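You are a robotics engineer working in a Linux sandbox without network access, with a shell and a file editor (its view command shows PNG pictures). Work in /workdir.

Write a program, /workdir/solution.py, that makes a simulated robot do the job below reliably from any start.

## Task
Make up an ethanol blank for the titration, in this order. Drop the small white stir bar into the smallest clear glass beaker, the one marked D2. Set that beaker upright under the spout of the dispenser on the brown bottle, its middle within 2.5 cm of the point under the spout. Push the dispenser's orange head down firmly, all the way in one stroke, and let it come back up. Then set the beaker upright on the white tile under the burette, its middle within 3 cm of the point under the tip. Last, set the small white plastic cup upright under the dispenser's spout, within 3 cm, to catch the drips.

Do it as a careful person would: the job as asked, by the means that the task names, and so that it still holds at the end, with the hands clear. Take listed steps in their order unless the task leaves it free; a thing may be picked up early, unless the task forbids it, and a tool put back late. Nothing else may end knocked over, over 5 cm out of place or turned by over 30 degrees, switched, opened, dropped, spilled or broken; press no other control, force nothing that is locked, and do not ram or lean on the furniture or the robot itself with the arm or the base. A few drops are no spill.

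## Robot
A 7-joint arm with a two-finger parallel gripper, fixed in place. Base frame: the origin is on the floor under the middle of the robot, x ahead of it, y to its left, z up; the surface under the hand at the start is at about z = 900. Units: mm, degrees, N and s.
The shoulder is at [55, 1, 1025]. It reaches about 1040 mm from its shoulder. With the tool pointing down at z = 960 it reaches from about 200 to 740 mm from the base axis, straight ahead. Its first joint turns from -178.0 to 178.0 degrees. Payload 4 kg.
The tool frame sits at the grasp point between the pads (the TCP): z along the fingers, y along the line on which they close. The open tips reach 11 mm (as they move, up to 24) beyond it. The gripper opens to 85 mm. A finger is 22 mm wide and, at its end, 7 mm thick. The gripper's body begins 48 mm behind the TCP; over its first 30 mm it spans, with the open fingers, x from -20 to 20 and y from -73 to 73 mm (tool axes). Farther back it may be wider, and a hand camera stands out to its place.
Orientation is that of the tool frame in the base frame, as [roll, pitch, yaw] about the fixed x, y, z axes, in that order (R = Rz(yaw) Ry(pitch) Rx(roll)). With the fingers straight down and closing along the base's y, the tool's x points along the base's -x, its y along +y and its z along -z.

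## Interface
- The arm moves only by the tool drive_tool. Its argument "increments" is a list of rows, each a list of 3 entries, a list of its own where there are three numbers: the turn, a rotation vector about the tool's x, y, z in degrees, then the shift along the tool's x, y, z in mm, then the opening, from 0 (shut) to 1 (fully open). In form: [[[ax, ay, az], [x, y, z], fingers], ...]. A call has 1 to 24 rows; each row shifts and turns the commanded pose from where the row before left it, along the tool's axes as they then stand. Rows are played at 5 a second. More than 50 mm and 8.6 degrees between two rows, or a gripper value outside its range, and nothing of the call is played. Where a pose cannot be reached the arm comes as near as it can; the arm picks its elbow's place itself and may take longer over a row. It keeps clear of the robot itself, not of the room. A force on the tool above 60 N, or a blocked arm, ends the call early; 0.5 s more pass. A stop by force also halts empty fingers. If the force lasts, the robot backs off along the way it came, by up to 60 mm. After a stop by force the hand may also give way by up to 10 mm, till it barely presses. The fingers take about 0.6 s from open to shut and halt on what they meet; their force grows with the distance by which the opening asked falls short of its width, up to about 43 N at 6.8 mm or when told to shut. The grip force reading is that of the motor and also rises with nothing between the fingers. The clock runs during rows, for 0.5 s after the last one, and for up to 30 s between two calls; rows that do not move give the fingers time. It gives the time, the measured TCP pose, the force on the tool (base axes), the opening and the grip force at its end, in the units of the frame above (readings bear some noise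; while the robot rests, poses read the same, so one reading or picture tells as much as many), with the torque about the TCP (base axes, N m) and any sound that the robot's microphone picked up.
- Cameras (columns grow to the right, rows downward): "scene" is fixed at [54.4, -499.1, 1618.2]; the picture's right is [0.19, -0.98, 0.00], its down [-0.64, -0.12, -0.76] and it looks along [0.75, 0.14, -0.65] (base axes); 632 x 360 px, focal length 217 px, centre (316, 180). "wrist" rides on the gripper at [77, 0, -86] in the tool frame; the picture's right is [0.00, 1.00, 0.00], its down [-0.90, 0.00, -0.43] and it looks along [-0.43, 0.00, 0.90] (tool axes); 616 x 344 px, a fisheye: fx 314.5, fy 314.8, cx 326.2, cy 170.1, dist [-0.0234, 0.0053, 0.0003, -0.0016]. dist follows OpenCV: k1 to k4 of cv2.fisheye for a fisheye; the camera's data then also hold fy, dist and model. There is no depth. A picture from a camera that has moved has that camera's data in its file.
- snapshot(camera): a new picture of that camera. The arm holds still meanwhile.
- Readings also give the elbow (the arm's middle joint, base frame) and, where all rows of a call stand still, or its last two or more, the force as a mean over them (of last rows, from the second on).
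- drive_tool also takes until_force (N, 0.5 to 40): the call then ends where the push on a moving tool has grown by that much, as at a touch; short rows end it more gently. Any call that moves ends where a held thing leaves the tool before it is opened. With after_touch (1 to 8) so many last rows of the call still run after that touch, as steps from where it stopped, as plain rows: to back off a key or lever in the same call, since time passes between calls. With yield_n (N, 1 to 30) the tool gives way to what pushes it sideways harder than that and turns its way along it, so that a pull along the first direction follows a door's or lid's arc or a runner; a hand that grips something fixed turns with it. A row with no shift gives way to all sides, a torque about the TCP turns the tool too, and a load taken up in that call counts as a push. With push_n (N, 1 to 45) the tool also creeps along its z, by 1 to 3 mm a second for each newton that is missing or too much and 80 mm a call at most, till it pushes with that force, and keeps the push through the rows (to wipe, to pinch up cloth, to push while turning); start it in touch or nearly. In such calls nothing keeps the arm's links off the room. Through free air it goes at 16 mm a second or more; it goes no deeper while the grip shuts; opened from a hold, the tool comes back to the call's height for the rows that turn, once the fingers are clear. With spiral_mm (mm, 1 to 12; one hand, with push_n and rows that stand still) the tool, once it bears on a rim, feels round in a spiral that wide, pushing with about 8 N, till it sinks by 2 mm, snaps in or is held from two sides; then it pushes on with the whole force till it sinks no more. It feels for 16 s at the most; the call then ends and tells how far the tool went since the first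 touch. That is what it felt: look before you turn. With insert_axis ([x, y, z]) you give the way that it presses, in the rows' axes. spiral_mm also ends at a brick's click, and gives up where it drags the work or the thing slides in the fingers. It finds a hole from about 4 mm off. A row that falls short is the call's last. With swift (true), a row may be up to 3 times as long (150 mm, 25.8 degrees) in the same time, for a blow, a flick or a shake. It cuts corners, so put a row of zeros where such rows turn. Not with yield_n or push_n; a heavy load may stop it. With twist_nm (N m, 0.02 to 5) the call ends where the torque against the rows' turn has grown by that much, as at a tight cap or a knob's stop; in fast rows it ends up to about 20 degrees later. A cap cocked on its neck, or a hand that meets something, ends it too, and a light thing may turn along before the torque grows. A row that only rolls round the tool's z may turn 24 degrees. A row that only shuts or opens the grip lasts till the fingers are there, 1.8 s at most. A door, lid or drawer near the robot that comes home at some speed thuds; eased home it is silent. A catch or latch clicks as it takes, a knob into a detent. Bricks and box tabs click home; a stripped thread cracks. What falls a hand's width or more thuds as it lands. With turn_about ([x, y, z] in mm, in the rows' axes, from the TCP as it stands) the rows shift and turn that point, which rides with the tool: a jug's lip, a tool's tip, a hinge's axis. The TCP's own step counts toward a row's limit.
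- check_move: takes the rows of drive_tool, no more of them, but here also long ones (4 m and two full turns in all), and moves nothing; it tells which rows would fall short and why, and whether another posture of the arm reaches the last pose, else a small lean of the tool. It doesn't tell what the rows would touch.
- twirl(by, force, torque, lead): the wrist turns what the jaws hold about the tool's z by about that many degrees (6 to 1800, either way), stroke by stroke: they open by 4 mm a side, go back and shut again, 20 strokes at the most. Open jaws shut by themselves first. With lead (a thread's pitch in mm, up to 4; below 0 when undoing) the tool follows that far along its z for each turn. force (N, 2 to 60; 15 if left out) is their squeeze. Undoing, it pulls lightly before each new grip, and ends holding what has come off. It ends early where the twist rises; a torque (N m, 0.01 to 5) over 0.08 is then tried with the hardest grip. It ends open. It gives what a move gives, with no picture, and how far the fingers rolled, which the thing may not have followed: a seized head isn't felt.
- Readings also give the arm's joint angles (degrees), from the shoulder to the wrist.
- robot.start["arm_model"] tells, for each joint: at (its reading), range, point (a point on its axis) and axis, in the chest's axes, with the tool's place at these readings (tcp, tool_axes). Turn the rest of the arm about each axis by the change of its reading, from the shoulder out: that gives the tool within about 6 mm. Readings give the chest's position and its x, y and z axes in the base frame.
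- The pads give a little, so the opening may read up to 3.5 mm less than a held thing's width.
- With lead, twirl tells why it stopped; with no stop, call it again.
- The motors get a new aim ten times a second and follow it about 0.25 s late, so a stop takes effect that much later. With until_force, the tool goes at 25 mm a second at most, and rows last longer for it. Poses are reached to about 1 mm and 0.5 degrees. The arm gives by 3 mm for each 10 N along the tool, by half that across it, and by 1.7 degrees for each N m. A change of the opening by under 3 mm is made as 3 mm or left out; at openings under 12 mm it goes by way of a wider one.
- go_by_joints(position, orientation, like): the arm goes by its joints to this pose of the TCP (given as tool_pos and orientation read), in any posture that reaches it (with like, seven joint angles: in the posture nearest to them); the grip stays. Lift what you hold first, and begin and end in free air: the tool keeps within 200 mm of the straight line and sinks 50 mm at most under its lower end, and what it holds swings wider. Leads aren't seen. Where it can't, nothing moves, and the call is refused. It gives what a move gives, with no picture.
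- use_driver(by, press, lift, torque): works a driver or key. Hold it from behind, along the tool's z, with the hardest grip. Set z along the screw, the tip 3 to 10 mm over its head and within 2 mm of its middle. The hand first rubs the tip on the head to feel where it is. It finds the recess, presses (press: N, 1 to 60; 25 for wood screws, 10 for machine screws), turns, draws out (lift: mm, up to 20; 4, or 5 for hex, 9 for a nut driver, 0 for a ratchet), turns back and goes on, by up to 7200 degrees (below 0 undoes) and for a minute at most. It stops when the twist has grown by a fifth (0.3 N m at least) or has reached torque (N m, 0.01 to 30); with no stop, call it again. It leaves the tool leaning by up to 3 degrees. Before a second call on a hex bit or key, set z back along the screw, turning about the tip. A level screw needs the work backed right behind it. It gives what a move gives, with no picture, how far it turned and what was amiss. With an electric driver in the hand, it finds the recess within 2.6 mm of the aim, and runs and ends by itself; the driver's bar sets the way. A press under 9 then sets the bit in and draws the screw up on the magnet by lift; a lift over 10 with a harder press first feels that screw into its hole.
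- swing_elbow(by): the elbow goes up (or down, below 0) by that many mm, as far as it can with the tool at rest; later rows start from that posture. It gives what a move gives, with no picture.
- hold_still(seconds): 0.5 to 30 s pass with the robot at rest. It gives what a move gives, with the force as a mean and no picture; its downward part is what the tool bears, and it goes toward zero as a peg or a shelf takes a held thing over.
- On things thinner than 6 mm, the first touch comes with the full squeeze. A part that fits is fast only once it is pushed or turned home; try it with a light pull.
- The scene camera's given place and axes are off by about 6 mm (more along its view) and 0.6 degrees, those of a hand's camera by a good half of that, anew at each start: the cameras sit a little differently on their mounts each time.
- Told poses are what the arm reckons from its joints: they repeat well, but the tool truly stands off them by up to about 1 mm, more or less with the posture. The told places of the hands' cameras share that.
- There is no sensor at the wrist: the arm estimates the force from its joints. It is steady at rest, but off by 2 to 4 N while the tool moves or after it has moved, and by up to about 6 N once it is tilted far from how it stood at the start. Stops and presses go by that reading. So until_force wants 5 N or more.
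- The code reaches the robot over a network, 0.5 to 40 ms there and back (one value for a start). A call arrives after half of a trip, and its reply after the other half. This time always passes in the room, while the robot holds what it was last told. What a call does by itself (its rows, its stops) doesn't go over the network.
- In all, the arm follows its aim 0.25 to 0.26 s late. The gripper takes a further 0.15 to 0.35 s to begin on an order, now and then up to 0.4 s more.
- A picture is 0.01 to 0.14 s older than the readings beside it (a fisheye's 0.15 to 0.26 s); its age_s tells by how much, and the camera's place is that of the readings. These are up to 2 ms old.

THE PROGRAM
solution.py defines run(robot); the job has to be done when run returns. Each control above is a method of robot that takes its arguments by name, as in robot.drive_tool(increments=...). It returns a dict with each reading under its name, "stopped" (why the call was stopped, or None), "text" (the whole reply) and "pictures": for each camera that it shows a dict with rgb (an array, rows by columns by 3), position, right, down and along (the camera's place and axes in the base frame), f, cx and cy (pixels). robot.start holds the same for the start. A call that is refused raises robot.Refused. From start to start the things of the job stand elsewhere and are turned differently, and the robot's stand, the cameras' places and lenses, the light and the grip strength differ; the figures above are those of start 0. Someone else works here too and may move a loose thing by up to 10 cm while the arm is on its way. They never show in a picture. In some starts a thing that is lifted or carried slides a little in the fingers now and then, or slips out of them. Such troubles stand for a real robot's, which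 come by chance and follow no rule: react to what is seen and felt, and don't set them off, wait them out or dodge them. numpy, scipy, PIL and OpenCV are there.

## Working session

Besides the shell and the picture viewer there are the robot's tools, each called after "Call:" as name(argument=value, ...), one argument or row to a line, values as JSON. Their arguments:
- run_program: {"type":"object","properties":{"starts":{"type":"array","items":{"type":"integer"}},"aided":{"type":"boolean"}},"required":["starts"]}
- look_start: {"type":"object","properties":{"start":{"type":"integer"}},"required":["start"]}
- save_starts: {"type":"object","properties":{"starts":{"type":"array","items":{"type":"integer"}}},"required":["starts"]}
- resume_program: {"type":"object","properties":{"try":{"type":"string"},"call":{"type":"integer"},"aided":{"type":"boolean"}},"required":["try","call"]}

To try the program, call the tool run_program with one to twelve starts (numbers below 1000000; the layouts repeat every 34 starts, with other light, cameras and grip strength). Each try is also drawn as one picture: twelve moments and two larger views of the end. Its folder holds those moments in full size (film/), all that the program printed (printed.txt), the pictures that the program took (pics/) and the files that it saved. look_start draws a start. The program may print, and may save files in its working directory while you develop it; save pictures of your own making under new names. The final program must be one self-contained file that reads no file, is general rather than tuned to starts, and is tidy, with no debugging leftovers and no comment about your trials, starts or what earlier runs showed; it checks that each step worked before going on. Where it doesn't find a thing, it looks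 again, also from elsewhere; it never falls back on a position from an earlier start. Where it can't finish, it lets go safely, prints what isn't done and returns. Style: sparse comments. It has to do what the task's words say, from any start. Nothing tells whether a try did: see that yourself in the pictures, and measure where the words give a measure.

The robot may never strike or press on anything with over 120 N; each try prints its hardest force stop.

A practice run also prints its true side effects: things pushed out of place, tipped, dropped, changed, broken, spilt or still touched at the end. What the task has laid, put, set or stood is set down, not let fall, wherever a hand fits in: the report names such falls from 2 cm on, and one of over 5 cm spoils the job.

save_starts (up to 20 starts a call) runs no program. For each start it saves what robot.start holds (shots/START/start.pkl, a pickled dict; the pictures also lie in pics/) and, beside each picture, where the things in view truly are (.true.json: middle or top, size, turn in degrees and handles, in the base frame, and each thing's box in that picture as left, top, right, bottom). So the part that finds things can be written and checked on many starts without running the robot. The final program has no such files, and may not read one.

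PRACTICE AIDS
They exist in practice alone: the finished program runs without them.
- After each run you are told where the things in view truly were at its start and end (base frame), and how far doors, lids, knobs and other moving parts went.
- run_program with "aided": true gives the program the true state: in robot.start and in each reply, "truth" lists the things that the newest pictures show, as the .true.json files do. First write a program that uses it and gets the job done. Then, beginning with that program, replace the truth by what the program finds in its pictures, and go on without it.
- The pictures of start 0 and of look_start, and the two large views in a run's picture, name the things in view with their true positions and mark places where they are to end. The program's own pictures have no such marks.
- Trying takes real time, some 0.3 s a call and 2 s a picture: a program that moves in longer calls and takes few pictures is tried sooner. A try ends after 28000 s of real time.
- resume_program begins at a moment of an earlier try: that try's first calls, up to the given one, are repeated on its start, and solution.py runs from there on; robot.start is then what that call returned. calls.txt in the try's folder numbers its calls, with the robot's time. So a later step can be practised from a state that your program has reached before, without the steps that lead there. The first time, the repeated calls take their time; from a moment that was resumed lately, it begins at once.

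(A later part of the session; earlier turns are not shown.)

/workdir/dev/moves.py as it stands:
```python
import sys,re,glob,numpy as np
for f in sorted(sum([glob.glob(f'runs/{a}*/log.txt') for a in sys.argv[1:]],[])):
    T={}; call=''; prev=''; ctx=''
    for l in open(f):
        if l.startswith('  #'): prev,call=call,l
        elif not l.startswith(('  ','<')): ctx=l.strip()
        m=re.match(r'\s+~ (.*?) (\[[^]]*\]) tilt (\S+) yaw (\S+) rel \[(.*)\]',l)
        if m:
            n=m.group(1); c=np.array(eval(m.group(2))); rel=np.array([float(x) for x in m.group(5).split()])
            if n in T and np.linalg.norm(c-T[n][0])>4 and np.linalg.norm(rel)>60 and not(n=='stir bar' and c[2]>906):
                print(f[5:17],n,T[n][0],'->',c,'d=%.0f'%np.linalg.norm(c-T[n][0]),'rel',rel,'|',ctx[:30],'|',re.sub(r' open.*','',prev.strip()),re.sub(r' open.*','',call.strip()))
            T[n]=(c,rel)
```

Call:
run_program(
  starts=[24,25,27,28,30,31,32,33],
  aided=true,
)

```text
start 24: the program ran to its end; ended at 275 s after 227 calls; force stops 0; side effects: none; picture: runs/019_start24/film.png
truly, at the start (base frame, mm): stir bar middle [344.0, 138.0, 905.0], turned 130.0 degrees; beaker middle [343.0, 249.0, 936.0], turned 172.0 degrees; dispenser filling spot top [545.0, 170.0, 900.0], turned -90.0 degrees; dispenser piston middle [680.0, 170.0, 1207.0], slid to -0.0 (shut 0.0, open 25.0); burette tile top [570.0, -120.0, 912.0], turned -90.0 degrees; sample cup middle [267.0, 156.0, 923.0], turned 121.0 degrees; burette stopcock middle [543.0, -120.0, 1137.0], turned to -0.0 degrees (shut 0.0, open 90.0); conical flask middle [310.0, -50.0, 970.0], turned -90.0 degrees; bottle-top dispenser middle [644.0, 170.0, 1030.0], turned -90.0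 degrees; spray bottle middle [760.0, -310.0, 1035.0], turned -180.0 degrees; spray bottle trigger middle [797.0, -310.0, 1125.0], turned to -0.0 degrees (shut 0.0, open 20.0)
truly, at the end (base frame, mm): stir bar middle [566.0, -127.0, 921.0], turned 144.0 degrees; beaker middle [571.0, -119.0, 948.0], turned 153.0 degrees; dispenser filling spot top [545.0, 170.0, 900.0], turned -90.0 degrees; dispenser piston middle [680.0, 170.0, 1207.0], slid to -0.0 (shut 0.0, open 25.0); burette tile top [570.0, -120.0, 912.0], turned -90.0 degrees; sample cup middle [550.0, 171.0, 923.0], turned 144.0 degrees; bottle-top dispenser middle [644.0, 170.0, 1030.0], turned -90.0 degrees; bottle cap middle [580.0, 370.0, 1021.0], turned -90.0 degrees; measuring cylinder middle [450.0, 390.0, 1000.0], turned -90.0 degrees; media bottle middle [580.0, 370.0, 965.0], turned -90.0 degrees; conical flask middle [310.0, -50.0, 970.0], turned -90.0 degrees; burette stopcock middle [543.0, -120.0, 1137.0], turned to -0.0 degrees (shut 0.0, open 90.0); bottle cap middle [730.0, 370.0, 1021.0], turned -90.0 degrees; media bottle middle [730.0, 370.0, 965.0], turned -90.0 degrees; bottle cap middle [560.0, 510.0, 1059.0], turned -90.0 degrees; media bottle middle [560.0, 510.0, 984.0], turned -90.0 degrees
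truly, parts that move: dispenser piston slides from 0 (shut) to 25 (open) mm: -0 at the start, -0 to 25 on the way, -0 at the end; burette stopcock turns from 0 (shut) to 90 (open) degrees: -0 at the start, -0 to -0 on the way, -0 at the end; spray bottle trigger turns from 0 (shut) to 20 (open) degrees: -0 at the start, -0 to -0 on the way, -0 at the end; titration second drawer slides from 0 (shut) to 380 (open) mm: 0 at the start, 0 to 0 on the way, 0 at the end; titration top drawer slides from 0 (shut) to 380 (open) mm: 0 at the start, 0 to 0 on the way, 0 at the end
Done. | pics 59 calls 227 wall 312

start 25: the program ran to its end; ended at 282 s after 228 calls; force stops 0; side effects: none; picture: runs/019_start25/film.png
truly, at the start (base frame, mm): stir bar middle [605.0, 163.0, 905.0], turned -10.0 degrees; beaker middle [401.0, -186.0, 936.0], turned -92.0 degrees; dispenser filling spot top [541.0, -301.0, 900.0], turned -135.0 degrees; dispenser piston middle [636.0, -396.0, 1207.0], slid to -0.0 (shut 0.0, open 25.0); burette tile top [354.0, -523.0, 912.0], turned -135.0 degrees; sample cup middle [387.0, 8.0, 923.0], turned -88.0 degrees; measuring cylinder middle [629.0, -78.0, 1000.0], turned -135.0 degrees; conical flask middle [219.0, -290.0, 970.0], turned -135.0 degrees; bottle cap middle [707.0, -184.0, 1021.0], turned -135.0 degrees; media bottle middle [707.0, -184.0, 965.0], turned -135.0 degrees; bottle cap middle [792.0, -71.0, 1059.0], turned -135.0 degrees
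truly, at the end (base frame, mm): stir bar middle [356.0, -518.0, 921.0], turned -47.0 degrees; beaker middle [354.0, -520.0, 948.0], turned -82.0 degrees; dispenser filling spot top [541.0, -301.0, 900.0], turned -135.0 degrees; dispenser piston middle [636.0, -396.0, 1207.0], slid to -0.0 (shut 0.0, open 25.0); burette tile top [354.0, -523.0, 912.0], turned -135.0 degrees; sample cup middle [544.0, -303.0, 923.0], turned -107.0 degrees; bottle-top dispenser middle [611.0, -371.0, 1030.0], turned -135.0 degrees; bottle cap middle [707.0, -184.0, 1021.0], turned -135.0 degrees; measuring cylinder middle [629.0, -78.0, 1000.0], turned -135.0 degrees; media bottle middle [707.0, -184.0, 965.0], turned -135.0 degrees; conical flask middle [219.0, -290.0, 970.0], turned -135.0 degrees; burette stopcock middle [335.0, -504.0, 1137.0], turned to -0.0 degrees (shut 0.0, open 90.0); bottle cap middle [813.0, -290.0, 1021.0], turned -135.0 degrees; media bottle middle [813.0, -290.0, 965.0], turned -135.0 degrees; bottle cap middle [792.0, -71.0, 1059.0], turned -135.0 degrees; media bottle middle [792.0, -71.0, 984.0], turned -135.0 degrees
truly, parts that move: dispenser piston slides from 0 (shut) to 25 (open) mm: -0 at the start, -0 to 25 on the way, -0 at the end; burette stopcock turns from 0 (shut) to 90 (open) degrees: -0 at the start, -0 to -0 on the way, -0 at the end; fume hood light switch turns from 0 (shut) to 90 (open) degrees: -0 at the start, -0 to -0 on the way, -0 at the end; fume hood fan switch turns from 0 (shut) to 90 (open) degrees: -0 at the start, -0 to -0 on the way, -0 at the end; titration top drawer slides from 0 (shut) to 380 (open) mm: 0 at the start, 0 to 0 on the way, 0 at the end; spray bottle trigger turns from 0 (shut) to 20 (open) degrees: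 -0 at the start, -0 to -0 on the way, -0 at the end; titration second drawer slides from 0 (shut) to 380 (open) mm: 0 at the start, 0 to 0 on the way, 0 at the end
Done. | pics 58 calls 228 wall 320

start 27: the program ran to its end; ended at 282 s after 230 calls; force stops 0; side effects: none; picture: runs/019_start27/film.png
truly, at the start (base frame, mm): stir bar middle [283.0, 397.0, 905.0], turned -144.0 degrees; beaker middle [183.0, 203.0, 936.0], turned 99.0 degrees; dispenser filling spot top [495.0, 170.0, 900.0], turned -90.0 degrees; dispenser piston middle [630.0, 170.0, 1207.0], slid to -0.0 (shut 0.0, open 25.0); burette tile top [520.0, -120.0, 912.0], turned -90.0 degrees; sample cup middle [286.0, 283.0, 923.0], turned 127.0 degrees; burette stopcock middle [493.0, -120.0, 1137.0], turned to -0.0 degrees (shut 0.0, open 90.0); conical flask middle [260.0, -50.0, 970.0], turned -90.0 degrees; bottle-top dispenser middle [594.0, 170.0, 1030.0], turned -90.0 degrees; bottle cap middle [530.0, 370.0, 1021.0], turned -90.0 degrees; measuring cylinder middle [400.0, 390.0, 1000.0], turned -90.0 degrees
truly, at the end (base frame, mm): stir bar middle [527.0, -123.0, 921.0], turned -111.0 degrees; beaker middle [520.0, -121.0, 948.0], turned 108.0 degrees; dispenser filling spot top [495.0, 170.0, 900.0], turned -90.0 degrees; dispenser piston middle [630.0, 170.0, 1207.0], slid to -0.0 (shut 0.0, open 25.0); burette tile top [520.0, -120.0, 912.0], turned -90.0 degrees; sample cup middle [495.0, 169.0, 923.0], turned 116.0 degrees; bottle-top dispenser middle [594.0, 170.0, 1030.0], turned -90.0 degrees; bottle cap middle [530.0, 370.0, 1021.0], turned -90.0 degrees; measuring cylinder middle [400.0, 390.0, 1000.0], turned -90.0 degrees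; media bottle middle [530.0, 370.0, 965.0], turned -90.0 degrees; conical flask middle [260.0, -50.0, 970.0], turned -90.0 degrees; burette stopcock middle [493.0, -120.0, 1137.0], turned to -0.0 degrees (shut 0.0, open 90.0); bottle cap middle [680.0, 370.0, 1021.0], turned -90.0 degrees; media bottle middle [680.0, 370.0, 965.0], turned -90.0 degrees; bottle cap middle [510.0, 510.0, 1059.0], turned -90.0 degrees; media bottle middle [510.0, 510.0, 984.0], turned -90.0 degrees
truly, parts that move: dispenser piston slides from 0 (shut) to 25 (open) mm: -0 at the start, -0 to 25 on the way, -0 at the end; burette stopcock turns from 0 (shut) to 90 (open) degrees: -0 at the start, -0 to -0 on the way, -0 at the end; spray bottle trigger turns from 0 (shut) to 20 (open) degrees: -0 at the start, -0 to -0 on the way, -0 at the end; titration second drawer slides from 0 (shut) to 380 (open) mm: 0 at the start, 0 to 0 on the way, 0 at the end
Done. | pics 60 calls 230 wall 325

start 28: the program ran to its end; ended at 320 s after 249 calls; force stops 0; side effects: none; picture: runs/019_start28/film.png
truly, at the start (base frame, mm): stir bar middle [248.0, 313.0, 905.0], turned 92.0 degrees; beaker middle [324.0, 100.0, 936.0], turned -66.0 degrees; dispenser filling spot top [545.0, 170.0, 900.0], turned -90.0 degrees; dispenser piston middle [680.0, 170.0, 1207.0], slid to -0.0 (shut 0.0, open 25.0); burette tile top [570.0, -120.0, 912.0], turned -90.0 degrees; sample cup middle [205.0, -90.0, 923.0], turned -96.0 degrees; burette stopcock middle [543.0, -120.0, 1137.0], turned to -0.0 degrees (shut 0.0, open 90.0); bottle-top dispenser middle [644.0, 170.0, 1030.0], turned -90.0 degrees; conical flask middle [310.0, -50.0, 970.0], turned -90.0 degrees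; bottle cap middle [580.0, 370.0, 1021.0], turned -90.0 degrees; media bottle middle [580.0, 370.0, 965.0], turned -90.0 degrees; measuring cylinder middle [450.0, 390.0, 1000.0], turned -90.0 degrees; bottle cap middle [730.0, 370.0, 1021.0], turned -90.0 degrees; media bottle middle [730.0, 370.0, 965.0], turned -90.0 degrees; bottle cap middle [560.0, 510.0, 1059.0], turned -90.0 degrees
truly, at the end (base frame, mm): stir bar middle [567.0, -113.0, 921.0], turned 19.0 degrees; beaker middle [569.0, -120.0, 948.0], turned -96.0 degrees; dispenser filling spot top [545.0, 170.0, 900.0], turned -90.0 degrees; dispenser piston middle [680.0, 170.0, 1207.0], slid to -0.0 (shut 0.0, open 25.0); burette tile top [570.0, -120.0, 912.0], turned -90.0 degrees; sample cup middle [548.0, 167.0, 923.0], turned -89.0 degrees; bottle-top dispenser middle [644.0, 170.0, 1030.0], turned -90.0 degrees; bottle cap middle [580.0, 370.0, 1021.0], turned -90.0 degrees; measuring cylinder middle [450.0, 390.0, 1000.0], turned -90.0 degrees; media bottle middle [580.0, 370.0, 965.0], turned -90.0 degrees; conical flask middle [310.0, -50.0, 970.0], turned -90.0 degrees; burette stopcock middle [543.0, -120.0, 1137.0], turned to -0.0 degrees (shut 0.0, open 90.0); bottle cap middle [730.0, 370.0, 1021.0], turned -90.0 degrees; media bottle middle [730.0, 370.0, 965.0], turned -90.0 degrees; media bottle middle [560.0, 510.0, 984.0], turned -90.0 degrees; titration top drawer middle [418.0, 340.0, 692.0], slid to 0.0 (shut 0.0, open 380.0)
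truly, parts that move: dispenser piston slides from 0 (shut) to 25 (open) mm: -0 at the start, -0 to 25 on the way, -0 at the end; burette stopcock turns from 0 (shut) to 90 (open) degrees: -0 at the start, -0 to -0 on the way, -0 at the end; titration top drawer slides from 0 (shut) to 380 (open) mm: 0 at the start, 0 to 0 on the way, 0 at the end; titration second drawer slides from 0 (shut) to 380 (open) mm: 0 at the start, 0 to 0 on the way, 0 at the end; spray bottle trigger turns from 0 (shut) to 20 (open) degrees: -0 at the start, -0 to -0 on the way, -0 at the end
Done. | pics 64 calls 249 wall 377

start 30: the program ran to its end; ended at 391 s after 311 calls; force stops 0; side effects: none; picture: runs/019_start30/film.png
truly, at the start (base frame, mm): stir bar middle [226.0, 483.0, 905.0], turned 101.0 degrees; beaker middle [260.0, 322.0, 936.0], turned 4.0 degrees; dispenser filling spot top [495.0, 220.0, 900.0], turned -90.0 degrees; dispenser piston middle [630.0, 220.0, 1207.0], slid to -0.0 (shut 0.0, open 25.0); burette tile top [520.0, -70.0, 912.0], turned -90.0 degrees; sample cup middle [171.0, 301.0, 923.0], turned 150.0 degrees; burette stopcock middle [493.0, -70.0, 1137.0], turned to -0.0 degrees (shut 0.0, open 90.0); conical flask middle [260.0, 0.0, 970.0], turned -90.0 degrees; bottle-top dispenser middle [594.0, 220.0, 1030.0], turned -90.0 degrees; bottle cap middle [530.0, 420.0, 1021.0], turned -90.0 degrees; measuring cylinder middle [400.0, 440.0, 1000.0], turned -90.0 degrees
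truly, at the end (base frame, mm): stir bar middle [522.0, -63.0, 921.0], turned -23.0 degrees; beaker middle [519.0, -69.0, 948.0], turned -59.0 degrees; dispenser filling spot top [495.0, 220.0, 900.0], turned -90.0 degrees; dispenser piston middle [630.0, 220.0, 1207.0], slid to -0.0 (shut 0.0, open 25.0); burette tile top [520.0, -70.0, 912.0], turned -90.0 degrees; sample cup middle [500.0, 221.0, 923.0], turned 130.0 degrees; bottle-top dispenser middle [594.0, 220.0, 1030.0], turned -90.0 degrees; bottle cap middle [530.0, 420.0, 1021.0], turned -90.0 degrees; media bottle middle [530.0, 420.0, 965.0], turned -90.0 degrees; measuring cylinder middle [400.0, 440.0, 1000.0], turned -90.0 degrees; conical flask middle [260.0, 0.0, 970.0], turned -90.0 degrees; burette stopcock middle [493.0, -70.0, 1137.0], turned to -0.0 degrees (shut 0.0, open 90.0); bottle cap middle [680.0, 420.0, 1021.0], turned -90.0 degrees; media bottle middle [680.0, 420.0, 965.0], turned -90.0 degrees; media bottle middle [510.0, 560.0, 984.0], turned -90.0 degrees; bottle cap middle [680.0, 530.0, 1021.0], turned -90.0 degrees
truly, parts that move: dispenser piston slides from 0 (shut) to 25 (open) mm: -0 at the start, -0 to 25 on the way, -0 at the end; burette stopcock turns from 0 (shut) to 90 (open) degrees: -0 at the start, -0 to -0 on the way, -0 at the end; ultrasonic bath time dial turns from 0 (shut) to 90 (open) degrees: 0 at the start, 0 to 0 on the way, 0 at the end; spray bottle trigger turns from 0 (shut) to 20 (open) degrees: -0 at the start, -0 to -0 on the way, -0 at the end; fume hood light switch turns from 0 (shut) to 90 (open) degrees: -0 at the start, -0 to -0 on the way, -0 at the end; titration top drawer slides from 0 (shut) to 380 (open) mm: 0 at the start, 0 to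 0 on the way, 0 at the end; titration second drawer slides from 0 (shut) to 380 (open) mm: 0 at the start, 0 to 0 on the way, 0 at the end
Done. | pics 75 calls 311 wall 484

start 31: the program ran to its end; ended at 314 s after 257 calls; force stops 0; side effects: none; picture: runs/019_start31/film.png
truly, at the start (base frame, mm): stir bar middle [274.0, 263.0, 905.0], turned 108.0 degrees; beaker middle [284.0, 185.0, 936.0], turned -68.0 degrees; dispenser filling spot top [595.0, -30.0, 900.0], turned -90.0 degrees; dispenser piston middle [730.0, -30.0, 1207.0], slid to -0.0 (shut 0.0, open 25.0); burette tile top [620.0, -320.0, 912.0], turned -90.0 degrees; sample cup middle [362.0, -348.0, 923.0], turned 21.0 degrees; measuring cylinder middle [500.0, 190.0, 1000.0], turned -90.0 degrees; conical flask middle [360.0, -250.0, 970.0], turned -90.0 degrees; bottle cap middle [630.0, 170.0, 1021.0], turned -90.0 degrees; media bottle middle [630.0, 170.0, 965.0], turned -90.0 degrees; burette stopcock middle [593.0, -320.0, 1137.0], turned to -0.0 degrees (shut 0.0, open 90.0); bottle-top dispenser middle [694.0, -30.0, 1030.0], turned -90.0 degrees; bottle cap middle [610.0, 310.0, 1059.0], turned -90.0 degrees; media bottle middle [610.0, 310.0, 984.0], turned -90.0 degrees
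truly, at the end (base frame, mm): stir bar middle [624.0, -331.0, 921.0], turned 13.0 degrees; beaker middle [622.0, -320.0, 948.0], turned -136.0 degrees; dispenser filling spot top [595.0, -30.0, 900.0], turned -90.0 degrees; dispenser piston middle [730.0, -30.0, 1207.0], slid to -0.0 (shut 0.0, open 25.0); burette tile top [620.0, -320.0, 912.0], turned -90.0 degrees; sample cup middle [593.0, -32.0, 923.0], turned 4.0 degrees; bottle-top dispenser middle [694.0, -30.0, 1030.0], turned -90.0 degrees; bottle cap middle [630.0, 170.0, 1021.0], turned -90.0 degrees; measuring cylinder middle [500.0, 190.0, 1000.0], turned -90.0 degrees; media bottle middle [630.0, 170.0, 965.0], turned -90.0 degrees; conical flask middle [360.0, -250.0, 970.0], turned -90.0 degrees; burette stopcock middle [593.0, -320.0, 1137.0], turned to -0.0 degrees (shut 0.0, open 90.0); bottle cap middle [780.0, 170.0, 1021.0], turned -90.0 degrees; media bottle middle [780.0, 170.0, 965.0], turned -90.0 degrees; bottle cap middle [610.0, 310.0, 1059.0], turned -90.0 degrees; media bottle middle [610.0, 310.0, 984.0], turned -90.0 degrees
truly, parts that move: dispenser piston slides from 0 (shut) to 25 (open) mm: -0 at the start, -0 to 25 on the way, -0 at the end; burette stopcock turns from 0 (shut) to 90 (open) degrees: -0 at the start, -0 to -0 on the way, -0 at the end; spray bottle trigger turns from 0 (shut) to 20 (open) degrees: -0 at the start, -0 to -0 on the way, -0 at the end; ultrasonic bath time dial turns from 0 (shut) to 90 (open) degrees: 0 at the start, 0 to 0 on the way, 0 at the end
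Done. | pics 68 calls 257 wall 402

start 32: the program ran to its end; ended at 272 s after 220 calls; force stops 0; side effects: none; picture: runs/019_start32/film.png
truly, at the start (base frame, mm): stir bar middle [368.0, 526.0, 905.0], turned -31.0 degrees; beaker middle [424.0, 253.0, 936.0], turned -83.0 degrees; dispenser filling spot top [595.0, 220.0, 900.0], turned -90.0 degrees; dispenser piston middle [730.0, 220.0, 1207.0], slid to -0.0 (shut 0.0, open 25.0); burette tile top [620.0, -70.0, 912.0], turned -90.0 degrees; sample cup middle [402.0, 146.0, 923.0], turned -86.0 degrees; conical flask middle [360.0, 0.0, 970.0], turned -90.0 degrees; burette stopcock middle [593.0, -70.0, 1137.0], turned to -0.0 degrees (shut 0.0, open 90.0); spoon spatula middle [360.0, -400.0, 903.0], turned 170.0 degrees
truly, at the end (base frame, mm): stir bar middle [612.0, -74.0, 921.0], turned -69.0 degrees; beaker middle [622.0, -71.0, 948.0], turned -97.0 degrees; dispenser filling spot top [595.0, 220.0, 900.0], turned -90.0 degrees; dispenser piston middle [730.0, 220.0, 1207.0], slid to -0.0 (shut 0.0, open 25.0); burette tile top [620.0, -70.0, 912.0], turned -90.0 degrees; sample cup middle [598.0, 221.0, 923.0], turned -88.0 degrees; bottle-top dispenser middle [694.0, 220.0, 1030.0], turned -90.0 degrees; bottle cap middle [630.0, 420.0, 1021.0], turned -90.0 degrees; measuring cylinder middle [500.0, 440.0, 1000.0], turned -90.0 degrees; media bottle middle [630.0, 420.0, 965.0], turned -90.0 degrees; conical flask middle [360.0, 0.0, 970.0], turned -90.0 degrees; bottle cap middle [780.0, 420.0, 1021.0], turned -90.0 degrees; media bottle middle [780.0, 420.0, 965.0], turned -90.0 degrees; bottle cap middle [610.0, 560.0, 1059.0], turned -90.0 degrees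; media bottle middle [610.0, 560.0, 984.0], turned -90.0 degrees; titration top drawer middle [468.0, 390.0, 692.0], slid to 0.0 (shut 0.0, open 380.0)
truly, parts that move: dispenser piston slides from 0 (shut) to 25 (open) mm: -0 at the start, -0 to 25 on the way, -0 at the end; burette stopcock turns from 0 (shut) to 90 (open) degrees: -0 at the start, -0 to -0 on the way, -0 at the end; titration top drawer slides from 0 (shut) to 380 (open) mm: 0 at the start, 0 to 0 on the way, 0 at the end; titration second drawer slides from 0 (shut) to 380 (open) mm: 0 at the start, 0 to 0 on the way, 0 at the end; spray bottle trigger turns from 0 (shut) to 20 (open) degrees: -0 at the start, -0 to -0 on the way, -0 at the end
Done. | pics 56 calls 220 wall 308

start 33: the program ran to its end; ended at 298 s after 232 calls; force stops 0; side effects: none; picture: runs/019_start33/film.png
truly, at the start (base frame, mm): stir bar middle [213.0, 382.0, 905.0], turned -23.0 degrees; beaker middle [284.0, 196.0, 936.0], turned -122.0 degrees; dispenser filling spot top [495.0, 170.0, 900.0], turned -90.0 degrees; dispenser piston middle [630.0, 170.0, 1207.0], slid to -0.0 (shut 0.0, open 25.0); burette tile top [520.0, -120.0, 912.0], turned -90.0 degrees; sample cup middle [183.0, 101.0, 923.0], turned 164.0 degrees; burette stopcock middle [493.0, -120.0, 1137.0], turned to -0.0 degrees (shut 0.0, open 90.0); conical flask middle [260.0, -50.0, 970.0], turned -90.0 degrees; bottle-top dispenser middle [594.0, 170.0, 1030.0], turned -90.0 degrees; bottle cap middle [530.0, 370.0, 1021.0], turned -90.0 degrees
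truly, at the end (base frame, mm): stir bar middle [513.0, -118.0, 921.0], turned -74.0 degrees; beaker middle [520.0, -118.0, 948.0], turned -133.0 degrees; dispenser filling spot top [495.0, 170.0, 900.0], turned -90.0 degrees; dispenser piston middle [630.0, 170.0, 1207.0], slid to -0.0 (shut 0.0, open 25.0); burette tile top [520.0, -120.0, 912.0], turned -90.0 degrees; sample cup middle [495.0, 169.0, 923.0], turned -144.0 degrees; bottle-top dispenser middle [594.0, 170.0, 1030.0], turned -90.0 degrees; bottle cap middle [530.0, 370.0, 1021.0], turned -90.0 degrees; measuring cylinder middle [400.0, 390.0, 1000.0], turned -90.0 degrees; media bottle middle [530.0, 370.0, 965.0], turned -90.0 degrees; conical flask middle [260.0, -50.0, 970.0], turned -90.0 degrees; burette stopcock middle [493.0, -120.0, 1137.0], turned to -0.0 degrees (shut 0.0, open 90.0); bottle cap middle [680.0, 370.0, 1021.0], turned -90.0 degrees; media bottle middle [680.0, 370.0, 965.0], turned -90.0 degrees; bottle cap middle [510.0, 510.0, 1059.0], turned -90.0 degrees; media bottle middle [510.0, 510.0, 984.0], turned -90.0 degrees
truly, parts that move: dispenser piston slides from 0 (shut) to 25 (open) mm: -0 at the start, -0 to 25 on the way, -0 at the end; burette stopcock turns from 0 (shut) to 90 (open) degrees: -0 at the start, -0 to -0 on the way, -0 at the end; spray bottle trigger turns from 0 (shut) to 20 (open) degrees: -0 at the start, -0 to -0 on the way, -0 at the end
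Done. | pics 59 calls 232 wall 349
```

```bash
cd /workdir && python dev/sum.py 019 && python dev/moves.py 019; grep -n -A75 "^move cup" runs/018_start12/log.txt | cut -c1-230 | grep -v "search" | head -110
```

```text
019_start24 Done. | pics 58 q1 -29 84 q3 -40 47 sw 1
019_start25 Done. | pics 57 q1 -45 56 q3 -27 61 sw 2
019_start27 Done. | pics 59 q1 -30 91 q3 -47 57 sw 1
019_start28 Done. | pics 63 q1 -53 76 q3 -81 61 sw 4
019_start30 Done. | pics 74 q1 -33 175 q3 -42 145 sw 7
      #105 set_aside beaker
      #142 short:'row 1 (row 1: joint 1 at its end (1 is at the shoulder); short by 
      #144 short:'row 1 (row 1: joint 1 at its end (1 is at the shoulder); short by 
      #145 travel False
      #150 unfold
      #238 set_aside cup
019_start31 Done. | pics 67 q1 -64 85 q3 -32 41 sw 2
      #72 set_aside beaker [273.3, 263.7, 900.0, 109.0]
      p23 not stayed
      p25 pick_bar = False
019_start32 Done. | pics 55 q1 -39 98 q3 -32 77 sw 2
019_start33 Done. | pics 58 q1 -31 98 q3 -46 67 sw 3
019_start31/ beaker [284. 185. 936.] -> [322. 147. 936.] d=54 rel [  3.  20. -64.] | > > > transfer beaker [329.3,  | #76 drive_tool t=89.6 [305.1, 114.2, 1033.2] #77 drive_tool t=92.2 [318.8, 127.4, 1000.5]
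321:move cup [540.0, -299.7, 900.0] 12
322-> find cup
323-  #185 drive_tool t=233.4 [131.3, -355.1, 1035.8] open 85.1 0.2 F [-1.1, -0.5, -0.6] q [-46, -3, 43, 114, -13, 55, 50]  
324-< < travel = True [0.3s]
325-  pic 47 move/find
327-< find = [163.5, -388.7, 900.0, 0.0] [0.4s]
328-> find beaker
329-  #188 drive_tool t=237.8 [312.0, -444.0, 1114.0] open 85.1 0.2 F [-0.1, 0.3, 0.5] q [-32, 4, 31, 100, -5, 43, 4]  
330-< < travel = True [0.3s]
331-  pic 48 move/find
334-< find = [357.7, -522.0, 912.0, 0.0] [0.5s]
335-> set_aside cup
336-> > transfer cup [133.5, -538.7, 900.0] 0
337-< < < plan_move = ([163.5, -388.7, 932.0, 95.1, 0.0], arr) [2.0s]
338-  #191 drive_tool t=242.1 [312.0, -443.9, 1113.8] open 85.1 0.0 F [-0.2, 0.3, 0.5] q [-32, 4, 31, 100, -5, 43, 4]  [('mean force', [-0.19, 0.28, 0.5])]
339-  #192 drive_tool t=244.9 [232.5, -414.2, 1061.0] open 85.1 0.0 F [1.1, 0.7, 0.5] q [-23, 15, 47, 93, 0, 66, -46]  
340-  #193 drive_tool t=246.9 [163.1, -388.4, 1017.3] open 85.1 0.0 F [-1.3, -0.1, 0.5] q [-35, 19, 55, 96, -16, 73, -67]  
341-< < < travel = True [0.0s]
342-  pic 49 move/set_aside/transfer
344-< < < stayed cup = [162.5, -391.0, 900.0, 0.0] [0.0s]
345-  #196 drive_tool t=250.4 [163.1, -390.2, 931.8] open 85.1 0.1 F [-0.4, 1.2, 1.2] q [-39, 26, 51, 106, -23, 60, -61]  
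346-  #197 drive_tool t=251.9 [163.1, -390.1, 932.3] open 51.2 32.3 F [-0.4, 1.3, 1.0] q [-39, 26, 51, 106, -23, 60, -61]  [('mean force', [-0.42, 1.28, 1.46])]
347-     ~ sample cup [163.0, -390.0, 923.0] tilt 0 yaw -30.0 rel [-0.  0. -9.]
348-> > > carry arr
349-  #198 drive_tool t=253.3 [163.6, -388.8, 957.0] open 51.5 31.9 F [-0.1, 0.5, -0.1] q [-38, 24, 52, 103, -21, 64, -62]  
350-     ~ sample cup [163.0, -389.0, 948.0] tilt 0 yaw -29.0 rel [-1. -0. -9.]
351-  pic 50 transfer/carry/slid
352-< < < < < pose_in_hand cup = (21, 24) [0.0s]
353-< < < < slid = slid [0.1s]
354-> > > release
355-> > > > right 24
356-  #201 drive_tool t=255.2 [163.6, -388.6, 956.8] open 51.5 32.3 F [-0.3, 0.8, 0.1] q [-37, 23, 53, 104, -20, 63, -63]  
357-     ~ sample cup [163.0, -389.0, 947.0] tilt 0 yaw -29.0 rel [ -1.  -0. -10.]
358-     ~ sample cup [163.0, -389.0, 948.0] tilt 0 yaw -29.0 rel [-1. -0. -9.]
359-  pic 51 transfer/release/slid
360-< < < < < pose_in_hand cup = (-3, 0) [0.0s]
361-< < < < slid = None [0.1s]
362-  #204 drive_tool t=259.1 [163.4, -388.7, 931.7] open 51.8 31.2 F [-1.3, 0.9, 2.5] q [-38, 25, 51, 106, -23, 59, -61] stopped in row 10: the force on the tool changed by as much as was ask [('stopped in row 10', "the force on 
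363-     ~ sample cup [163.0, -389.0, 923.0] tilt 0 yaw -29.0 rel [-0. -0. -9.]
364-  #205 drive_tool t=260.2 [163.4, -388.7, 931.7] open 85.1 0.0 F [-1.1, 0.7, 1.6] q [-38, 25, 51, 106, -23, 59, -61]  [('mean force', [-1.15, 0.76, 1.92])]
365-> > > > withdraw
366-  #206 drive_tool t=262.3 [164.0, -388.5, 1016.2] open 85.1 0.1 F [-1.4, -0.4, -0.7] q [-35, 19, 55, 97, -16, 72, -67]  
367-> find cup
368-  #207 drive_tool t=264.8 [125.7, -374.6, 1018.9] open 85.1 0.1 F [0.5, 0.4, 0.4] q [-35, 6, 46, 108, -1, 58, -21]  
369-  #208 drive_tool t=266.9 [132.5, -357.2, 1034.9] open 85.1 0.1 F [-0.5, -0.3, 0.3] q [-38, -3, 50, 114, -13, 55, 50]  
370-< < travel = True [0.3s]
371-  pic 52 move/find
373-< find = [164.4, -389.4, 900.0, 0.0] [0.4s]
374-> find beaker
375-  #211 drive_tool t=270.7 [312.9, -444.0, 1113.1] open 85.1 0.1 F [-1.7, -0.4, 0.4] q [-25, 4, 38, 100, -6, 43, 6]  
376-< < travel = True [0.3s]
377-  pic 53 move/find
380-< find = [359.2, -522.7, 912.0, 0.0] [0.5s]
381-> set_aside cup
382-> > transfer cup [134.4, -539.4, 900.0] 0
383-< < < plan_move = ([164.4, -389.4, 932.0, 95.0, 0.0], arr) [1.9s]
384-  #214 drive_tool t=274.9 [312.4, -443.0, 1113.0] open 85.1 0.2 F [-1.5, -0.8, 1.1] q [-25, 4, 38, 100, -6, 43, 6]  [('mean force', [-1.51, -0.79, 1.16])]
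385-  #215 drive_tool t=277.0 [233.1, -414.0, 1061.1] open 85.1 0.1 F [2.4, 0.2, 0.7] q [-20, 15, 50, 93, -1, 66, -45]  
386-  #216 drive_tool t=278.9 [164.1, -389.7, 1016.0] open 85.1 0.1 F [-0.1, -0.4, 1.2] q [-33, 20, 58, 96, -18, 74, -65]  
387-< < < travel = True [0.0s]
388-  pic 54 move/set_aside/transfer
390-< < < stayed cup = [163.4, -391.7, 900.0, 0.0] [0.0s]
391-  #219 drive_tool t=282.4 [164.5, -391.0, 931.8] open 85.1 0.1 F [0.5, 1.0, 1.6] q [-37, 27, 54, 106, -25, 61, -59]  
392-  #220 drive_tool t=284.1 [164.7, -391.0, 931.6] open 51.8 29.6 F [0.6, 1.0, 1.5] q [-37, 27, 54, 106, -25, 60, -59]  [('mean force', [0.57, 1.12, 1.76])]
393-     ~ sample cup [164.0, -391.0, 923.0] tilt 0 yaw -29.0 rel [-1.  0. -9.]
394-> > > carry arr
395-  #221 drive_tool t=285.4 [164.5, -389.5, 957.5] open 51.8 29.4 F [1.0, 1.7, 0.5] q [-35, 24, 56, 104, -22, 64, -62]  
396-     ~ sample cup [164.0, -390.0, 949.0] tilt 0 yaw -29.0 rel [-0. -0. -8.]
```

```bash
cd /workdir && cat dev/pm.py dev/data.py; python dev/pm.py 018_start12 "49 50 51 55" 2 1.0; grep -n -B12 -A70 "set_aside beaker" runs/019_start30/log.txt | cut -c1-200 | grep -v "search" | head -130
```

```text
import sys,pickle,cv2,numpy as np,glob
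def sheet(items,out='dev/m.png',cols=4,scale=0.75):
    ims=[]
    for tag,im in items:
        im=cv2.resize(im[:,:,::-1],(int(616*scale),int(344*scale)),interpolation=cv2.INTER_AREA if scale<1 else cv2.INTER_CUBIC).copy()
        cv2.putText(im,tag,(5,15),0,0.5,(0,0,255),1); ims.append(im)
    while len(ims)%cols: ims.append(np.zeros_like(ims[0]))
    cv2.imwrite(out,np.vstack([np.hstack(ims[i:i+cols]) for i in range(0,len(ims),cols)]))
if __name__=='__main__':
    P=pickle.load(open(glob.glob(f'runs/{sys.argv[1]}*/pics.pkl')[0],'rb'))
    sel=eval(sys.argv[2]) if len(sys.argv)>2 else range(len(P))
    sheet([(f'{i} {P[i][0]}',P[i][1]['rgb']) for i in sel if i<len(P)],cols=int(sys.argv[3]) if len(sys.argv)>3 else 4,scale=float(sys.argv[4]) if len(sys.argv)>4 else 0.75)
import pickle,glob,numpy as np,cv2,sys
exec(open('src/a_core.py').read()+open('src/b_vis.py').read()+open('src/c_job.py').read())
def fingers(pos,ori,opening):
    R=Rotation.from_euler('xyz',ori,degrees=True).as_matrix(); s=hand_spheres(opening)[:34]
    return np.column_stack([np.array(pos)+s[:,:3]@R.T,s[:,3]])
def runs(pat='runs/010*'):
    for f in sorted(glob.glob(pat+'/pics.pkl')):
        yield f.split('/')[1],pickle.load(open(f,'rb'))
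def view(p,e=np.zeros(3)):
    v=View(p[1],fingers(*p[3:6])); v.rgb=p[1]['rgb']; v.tag=p[0]; v.T={t['name']:t for t in p[2] or []}; v.eye+=e@v.axes
    a=Arm(type('R',(),dict(start=dict(tool_pos=p[3],orientation=p[4],opening=p[5])))); v.pose=a.pose
    return v
def truth(P):
    T={}
    for p in P:
        for t in p[2] or []: T.setdefault(t['name'],t)
    return T
def survey(P):
    ps=[p for p in P if p[0] in('arc','far','strip','sweep')][:20]; vs=[view(p) for p in ps]; p=ps[-1]
    e=mounting_error(vs,np.array(p[3]),Rotation.from_euler('xyz',p[4],degrees=True).as_matrix())
    for v in vs: v.eye+=e@v.axes
    return vs,e
139-> find beaker
140-  #102 drive_tool t=125.0 [297.7, 296.7, 1049.3] open 85.2 0.0 F [1.9, -0.1, -1.2] q [41, 14, 6, 93, -19, 81, 117]  
141-< < travel = True [0.0s]
142-  pic 27 move/find
144-< find = [259.1, 321.1, 900.0, 0.0] [0.1s]
145-> find cup
146-  #105 drive_tool t=127.7 [231.9, 229.2, 998.8] open 85.2 0.1 F [1.9, -0.7, 1.6] q [18, 15, 12, 122, -43, 80, 146]  
147-< < travel = True [0.0s]
148-  pic 28 move/find
150-< find = [169.4, 302.3, 900.0, 0.0] [0.1s]
151:> set_aside beaker
152-> > transfer beaker [349.1, 291.1, 900.0] 30
153-< < < plan_move = ([260.6, 321.1, 947.6, 122.0, 30.0], arr) [2.8s]
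154-  #108 drive_tool t=132.6 [231.7, 229.2, 998.5] open 85.2 0.0 F [1.7, -0.6, 2.0] q [18, 15, 12, 122, -42, 80, 146]  [('mean force', [1.66, -0.61, 1.99])]
155-  #109 drive_tool t=135.0 [295.5, 234.5, 1030.9] open 85.2 0.2 F [2.5, 0.0, -0.5] q [31, -4, 2, 117, -21, 58, 70]  
156-  #110 drive_tool t=136.9 [316.3, 248.0, 1032.8] open 85.2 0.1 F [1.4, -0.3, 0.0] q [34, 10, -12, 98, 2, 74, -5]  
157-  #111 drive_tool t=138.8 [303.6, 321.7, 1021.5] open 85.2 0.0 F [0.3, 1.2, 0.8] q [35, 31, -6, 77, -16, 96, -39]  
158-< < < travel = True [0.3s]
159-  pic 29 move/set_aside/transfer
161-< < < stayed beaker = [259.1, 321.8, 900.0, 0.0] [0.0s]
162-  #114 drive_tool t=142.2 [259.4, 322.0, 947.5] open 85.2 0.1 F [1.5, -0.4, 2.0] q [37, 31, -7, 92, -17, 79, -38]  
163-  #115 drive_tool t=143.9 [259.6, 322.1, 947.7] open 52.8 34.2 F [1.7, -0.8, 1.8] q [37, 31, -7, 92, -17, 79, -38]  [('mean force', [1.82, -0.62, 2.19])]
164-     ~ stir bar [267.0, 313.0, 909.0] tilt 90 yaw 38.0 rel [  7.  -9. -39.]
165-> > > carry arr
166-  #116 drive_tool t=145.2 [261.1, 321.3, 972.4] open 52.8 33.9 F [2.5, -1.1, 0.1] q [37, 29, -7, 90, -17, 84, -39]  
167-     ~ stir bar [268.0, 312.0, 934.0] tilt 90 yaw 38.0 rel [  7.  -9. -38.]
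168-     ~ beaker [262.0, 321.0, 961.0] tilt 0 yaw 3.0 rel [  1.  -0. -11.]
169-     ~ stir bar [268.0, 312.0, 933.0] tilt 90 yaw 38.0 rel [  7.  -9. -39.]
170-     ~ beaker [261.0, 321.0, 961.0] tilt 0 yaw 3.0 rel [  0.  -0. -11.]
171-  pic 30 transfer/carry/slid
172-< < < < < pose_in_hand beaker = (0, 0) [0.0s]
173-< < < < slid = None [0.1s]
174-  #119 drive_tool t=147.8 [298.1, 321.3, 973.0] open 52.8 34.3 F [1.7, 0.6, 0.5] q [33, 28, -4, 91, -22, 80, -46]  
175-     ~ stir bar [302.0, 311.0, 934.0] tilt 90 yaw 21.0 rel [  4. -10. -39.]
176-     ~ beaker [299.0, 321.0, 962.0] tilt 0 yaw -14.0 rel [  1.  -0. -11.]
177-     ~ beaker [299.0, 321.0, 961.0] tilt 0 yaw -14.0 rel [  1.  -0. -12.]
178-  pic 31 transfer/carry/slid
179-< < < < < pose_in_hand beaker = (0, 0) [0.0s]
180-< < < < slid = None [0.1s]
181-  #122 drive_tool t=150.4 [316.1, 305.5, 972.8] open 52.8 34.8 F [2.5, -0.3, 0.7] q [29, 23, 0, 100, -29, 72, -54]  
182-     ~ stir bar [316.0, 294.0, 934.0] tilt 90 yaw 0.0 rel [ -0. -12. -39.]
183-     ~ beaker [316.0, 305.0, 961.0] tilt 1 yaw -35.0 rel [ -0.  -0. -12.]
184-  pic 32 transfer/carry/slid
185-< < < < < pose_in_hand beaker = (0, 0) [0.0s]
186-< < < < slid = None [0.1s]
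187-  #125 drive_tool t=153.0 [350.3, 289.3, 971.9] open 52.8 34.6 F [1.9, 0.1, -0.4] q [26, 20, 5, 106, -35, 64, -64]  
188-     ~ stir bar [346.0, 278.0, 933.0] tilt 90 yaw -22.0 rel [ -4. -11. -39.]
189-     ~ beaker [351.0, 288.0, 960.0] tilt 0 yaw -57.0 rel [  1.  -1. -12.]
190-     ~ stir bar [346.0, 279.0, 934.0] tilt 90 yaw -22.0 rel [ -4. -11. -38.]
191-     ~ beaker [350.0, 289.0, 961.0] tilt 0 yaw -57.0 rel [  0.  -1. -11.]
192-  pic 33 transfer/carry/slid
193-< < < < < pose_in_hand beaker = (0, 0) [0.0s]
194-< < < < slid = None [0.1s]
195-> > > release
196-  #128 drive_tool t=156.7 [350.2, 289.4, 947.6] open 52.8 34.3 F [3.1, -2.0, 1.5] q [26, 22, 4, 108, -36, 60, -61] stopped in row 11: the force on the tool changed by as much as was ask [('stopped
197-     ~ stir bar [346.0, 278.0, 909.0] tilt 90 yaw -22.0 rel [ -4. -11. -39.]
198-     ~ beaker [351.0, 288.0, 936.0] tilt 0 yaw -57.0 rel [  1.  -1. -12.]
199-  #129 drive_tool t=157.8 [350.2, 289.4, 947.6] open 85.2 0.0 F [3.1, -2.0, 1.2] q [26, 22, 4, 108, -36, 60, -61]  [('mean force', [3.07, -2.02, 1.29])]
200-> > > > withdraw
201-  #130 drive_tool t=159.5 [349.9, 289.2, 1015.6] open 85.2 0.1 F [1.3, -0.5, -0.1] q [27, 16, 5, 101, -33, 70, -69]  
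202-> find beaker
203-  #131 drive_tool t=162.0 [327.2, 265.0, 1034.9] open 85.2 0.1 F [-0.5, -1.0, 0.6] q [38, 13, -4, 94, -3, 76, -49]  
204-  #132 drive_tool t=164.1 [318.8, 258.1, 1049.5] open 85.2 0.1 F [1.0, -1.5, -2.0] q [38, -4, -7, 113, 0, 52, 0]  
205-< < travel = True [0.3s]
206-  pic 34 move/find
208-< find = [351.0, 290.1, 900.0, 0.0] [0.5s]
209-> find cup
210-  #135 drive_tool t=167.5 [284.7, 229.1, 1030.5] open 85.2 0.0 F [2.3, -0.5, 0.3] q [76, -11, 53, 125, -27, 53, 84]  
211-  #136 drive_tool t=169.5 [232.1, 229.0, 997.6] open 85.2 0.1 F [1.9, 0.3, 3.6] q [135, -30, 110, 123, -22, 62, 118]  
212-  #137 swing_elbow t=171.5 [231.8, 229.2, 997.5] open 85.2 0.0 F [1.4, -0.5, 1.8] q [157, -18, 145, 123, -34, 72, 137]  [('out of reach, approached as far as the arm can', 'row 1')]
213-< < travel = True [0.3s]
214-  pic 35 move/find
216-< find = [169.4, 302.0, 900.0, 0.0] [0.5s]
217-> transfer beaker [499.1, 221.5, 900.0] 50
218-< < plan_move = ([349.9, 292.1, 946.9, 254.8, 50.0], arr) [0.1s]
219-  #140 drive_tool t=173.3 [231.8, 229.1, 997.4] open 85.2 0.2 F [1.3, -0.5, 1.8] q [157, -18, 145, 123, -34, 72, 137]  [('mean force', [1.36, -0.55, 1.78])]
220-  #141 drive_tool t=175.7 [316.6, 285.0, 1051.4] open 85.2 0.1 F [1.1, 0.5, -0.2] q [175, -20, 111, 95, 20, 79, 61]  
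221-  #142 drive_tool t=176.9 [320.6, 289.1, 1050.3] open 85.2 0.1 F [1.6, -2.0, 1.1] q [175, -33, 93, 94, 36, 88, 42]  [('out of reach, approached as far as the arm can', 'row 1 (row 1: joint 1 at itTraceback (most recent call last):
  File "/workdir/dev/pm.py", line 11, in <module>
    sel=eval(sys.argv[2]) if len(sys.argv)>2 else range(len(P))
        ~~~~^^^^^^^^^^^^^
  File "<string>", line 1
    49 50 51 55
       ^^
SyntaxError: invalid syntax
```

View /workdir/dev/m.png

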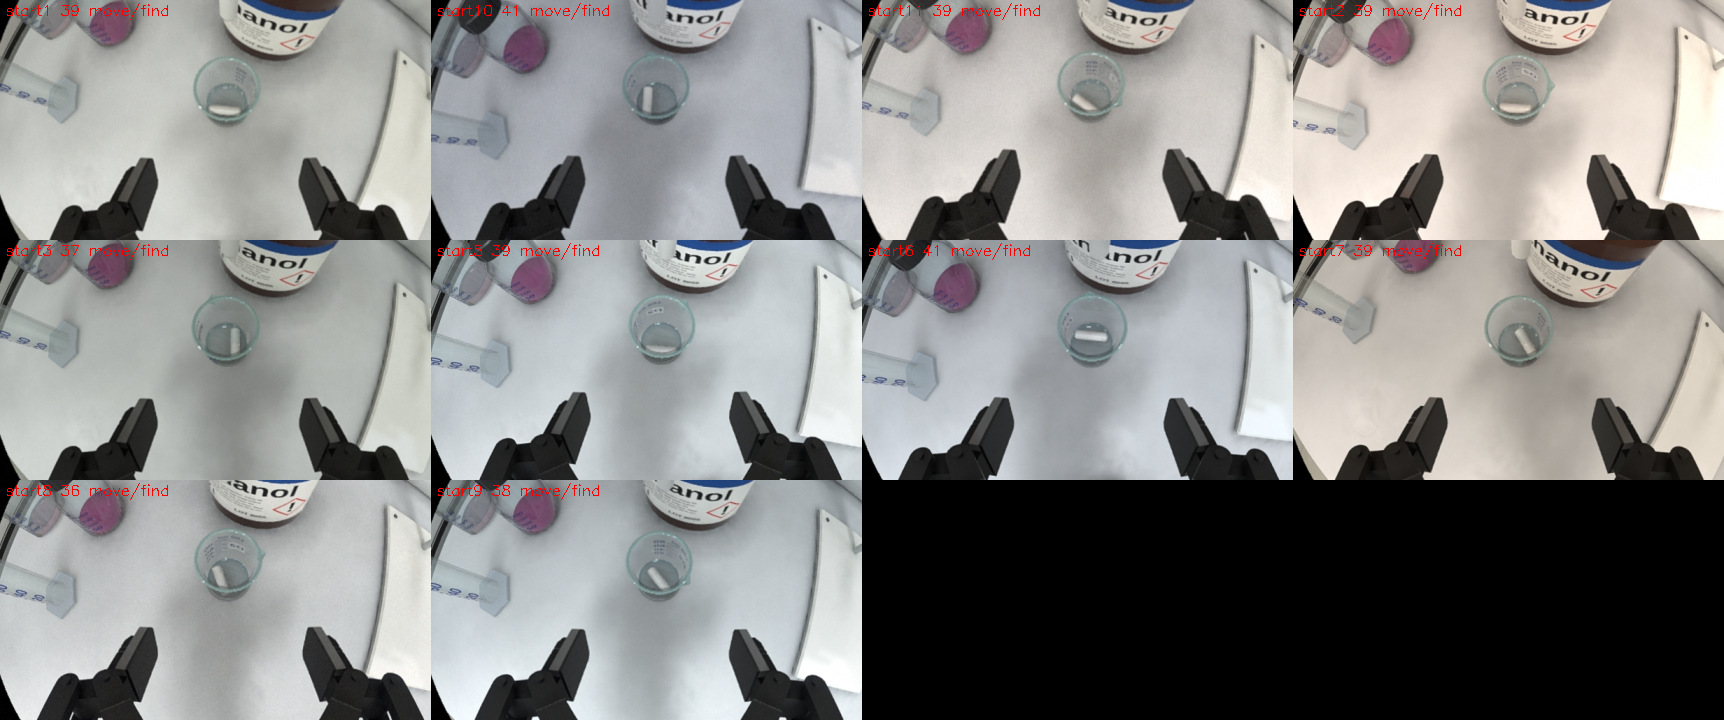

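```bash
cd /workdir && python dev/pm.py 018_start12 "[49,50,51,55]" 2 1.0; grep -n "plan_move\|set_aside\|travel = F" runs/019_start30/log.txt runs/019_start31/log.txt | cut -c1-200; sed -n 221,240p runs/019_start30/log.txt | cut -c1-260
```

```text
runs/019_start30/log.txt:151:> set_aside beaker
runs/019_start30/log.txt:153:< < < plan_move = ([260.6, 321.1, 947.6, 122.0, 30.0], arr) [2.8s]
runs/019_start30/log.txt:159:  pic 29 move/set_aside/transfer
runs/019_start30/log.txt:218:< < plan_move = ([349.9, 292.1, 946.9, 254.8, 50.0], arr) [0.1s]
runs/019_start30/log.txt:225:< < travel = False [0.3s]
runs/019_start30/log.txt:247:< < plan_move = ([350.6, 291.4, 946.9, 254.9, 50.0], arr) [0.1s]
runs/019_start30/log.txt:331:< < plan_move = ([497.9, 223.7, 946.9, 302.9, 50.0], arr) [0.4s]
runs/019_start30/log.txt:420:> set_aside cup
runs/019_start30/log.txt:422:< < < plan_move = ([168.4, 303.4, 931.6, 239.7, 30.0], arr) [0.1s]
runs/019_start30/log.txt:427:  pic 57 move/set_aside/transfer
runs/019_start30/log.txt:470:< < plan_move = ([217.8, 436.7, 931.1, 69.9, 45.0], arr) [2.1s]
runs/019_start31/log.txt:90:> > set_aside beaker [273.3, 263.7, 900.0, 109.0]
runs/019_start31/log.txt:92:< < < < plan_move = ([285.5, 183.8, 946.9, 80.8, 50.0], arr) [0.1s]
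runs/019_start31/log.txt:98:  pic 23 pick_bar/set_aside/transfer
runs/019_start31/log.txt:170:< < plan_move = ([322.4, 144.8, 946.9, 51.1, 50.0], arr) [0.1s]
runs/019_start31/log.txt:277:< < plan_move = ([594.5, -28.8, 946.9, 333.1, 50.0], arr) [0.4s]
runs/019_start31/log.txt:375:< < plan_move = ([362.8, -348.1, 931.1, 109.0, 45.0], arr) [0.4s]
  #142 drive_tool t=176.9 [320.6, 289.1, 1050.3] open 85.2 0.1 F [1.6, -2.0, 1.1] q [175, -33, 93, 94, 36, 88, 42]  [('out of reach, approached as far as the arm can', 'row 1 (row 1: joint 1 at its end (1 is at the shoulder); short by 4.0 mm and 4.0 degrees)')
  #143 swing_elbow t=177.7 [320.5, 289.1, 1050.4] open 85.2 0.1 F [1.6, -2.0, 1.0] q [175, -33, 93, 94, 36, 88, 42]  [('out of reach, approached as far as the arm can', 'row 1')]
  #144 drive_tool t=178.4 [320.5, 289.1, 1050.3] open 85.2 0.0 F [1.6, -2.1, 1.1] q [175, -33, 93, 94, 36, 88, 42]  [('out of reach, approached as far as the arm can', 'row 1 (row 1: joint 1 at its end (1 is at the shoulder); short by 4.0 mm and 4.0 degrees)')
  #145 swing_elbow t=179.2 [320.5, 289.1, 1050.3] open 85.2 0.1 F [1.6, -2.0, 1.1] q [175, -33, 93, 94, 36, 88, 42]  [('out of reach, approached as far as the arm can', 'row 1')]
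< < travel = False [0.3s]
> find beaker
  #146 drive_tool t=181.5 [330.6, 135.9, 1130.1] open 85.2 0.0 F [-0.9, -0.8, -0.7] q [123, -17, 75, 93, 17, 94, 16]  
  #147 drive_tool t=183.8 [340.2, -0.6, 1200.5] open 85.2 0.1 F [1.3, 0.6, 0.3] q [86, -17, 62, 83, 16, 105, -22]  
< < travel = True [0.0s]
  #148 drive_tool t=184.5 [340.3, -0.4, 1200.2] open 85.2 0.2 F [1.2, 1.2, 0.2] q [86, -17, 62, 83, 16, 105, -22]  
  #149 swing_elbow t=186.5 [340.3, -0.1, 1200.3] open 85.2 0.1 F [1.6, -0.7, 1.2] q [48, -7, 41, 83, 5, 102, -6]  [('out of reach, approached as far as the arm can', 'row 1')]
  #150 go_by_joints t=189.3 [339.9, 0.1, 1200.3] open 85.2 0.0 F [0.4, -1.0, 1.3] q [6, -4, 5, 82, 0, 102, -1]  
  #151 drive_tool t=191.2 [328.5, 141.0, 1117.9] open 85.2 0.0 F [0.7, -1.8, 0.5] q [12, -9, -12, 102, -3, 77, 4]  
  #152 drive_tool t=192.8 [320.0, 259.2, 1049.5] open 85.2 0.1 F [1.1, -2.0, 1.0] q [20, -4, -23, 113, -2, 52, 3]  
< < travel = True [0.0s]
  pic 36 move/find
< < search beaker = ((0.28, [351.7, 289.4, 900.0, 0.0]), (-0.12, [341.3, 290.9, 900.0, 0.0]), (-0.12, [359.3, 295.6, 900.0, 0.0]), (-0.12, [351.0, 299.1, 900.0, 0.0])) [0.0s]
< find = [351.7, 289.4, 900.0, 0.0] [0.1s]
> find cup
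  #155 drive_tool t=196.4 [288.2, 234.2, 1038.2] open 85.2 0.1 F [3.0, -0.5, -0.2] q [51, -7, 32, 124, -35, 56, 92]  
```

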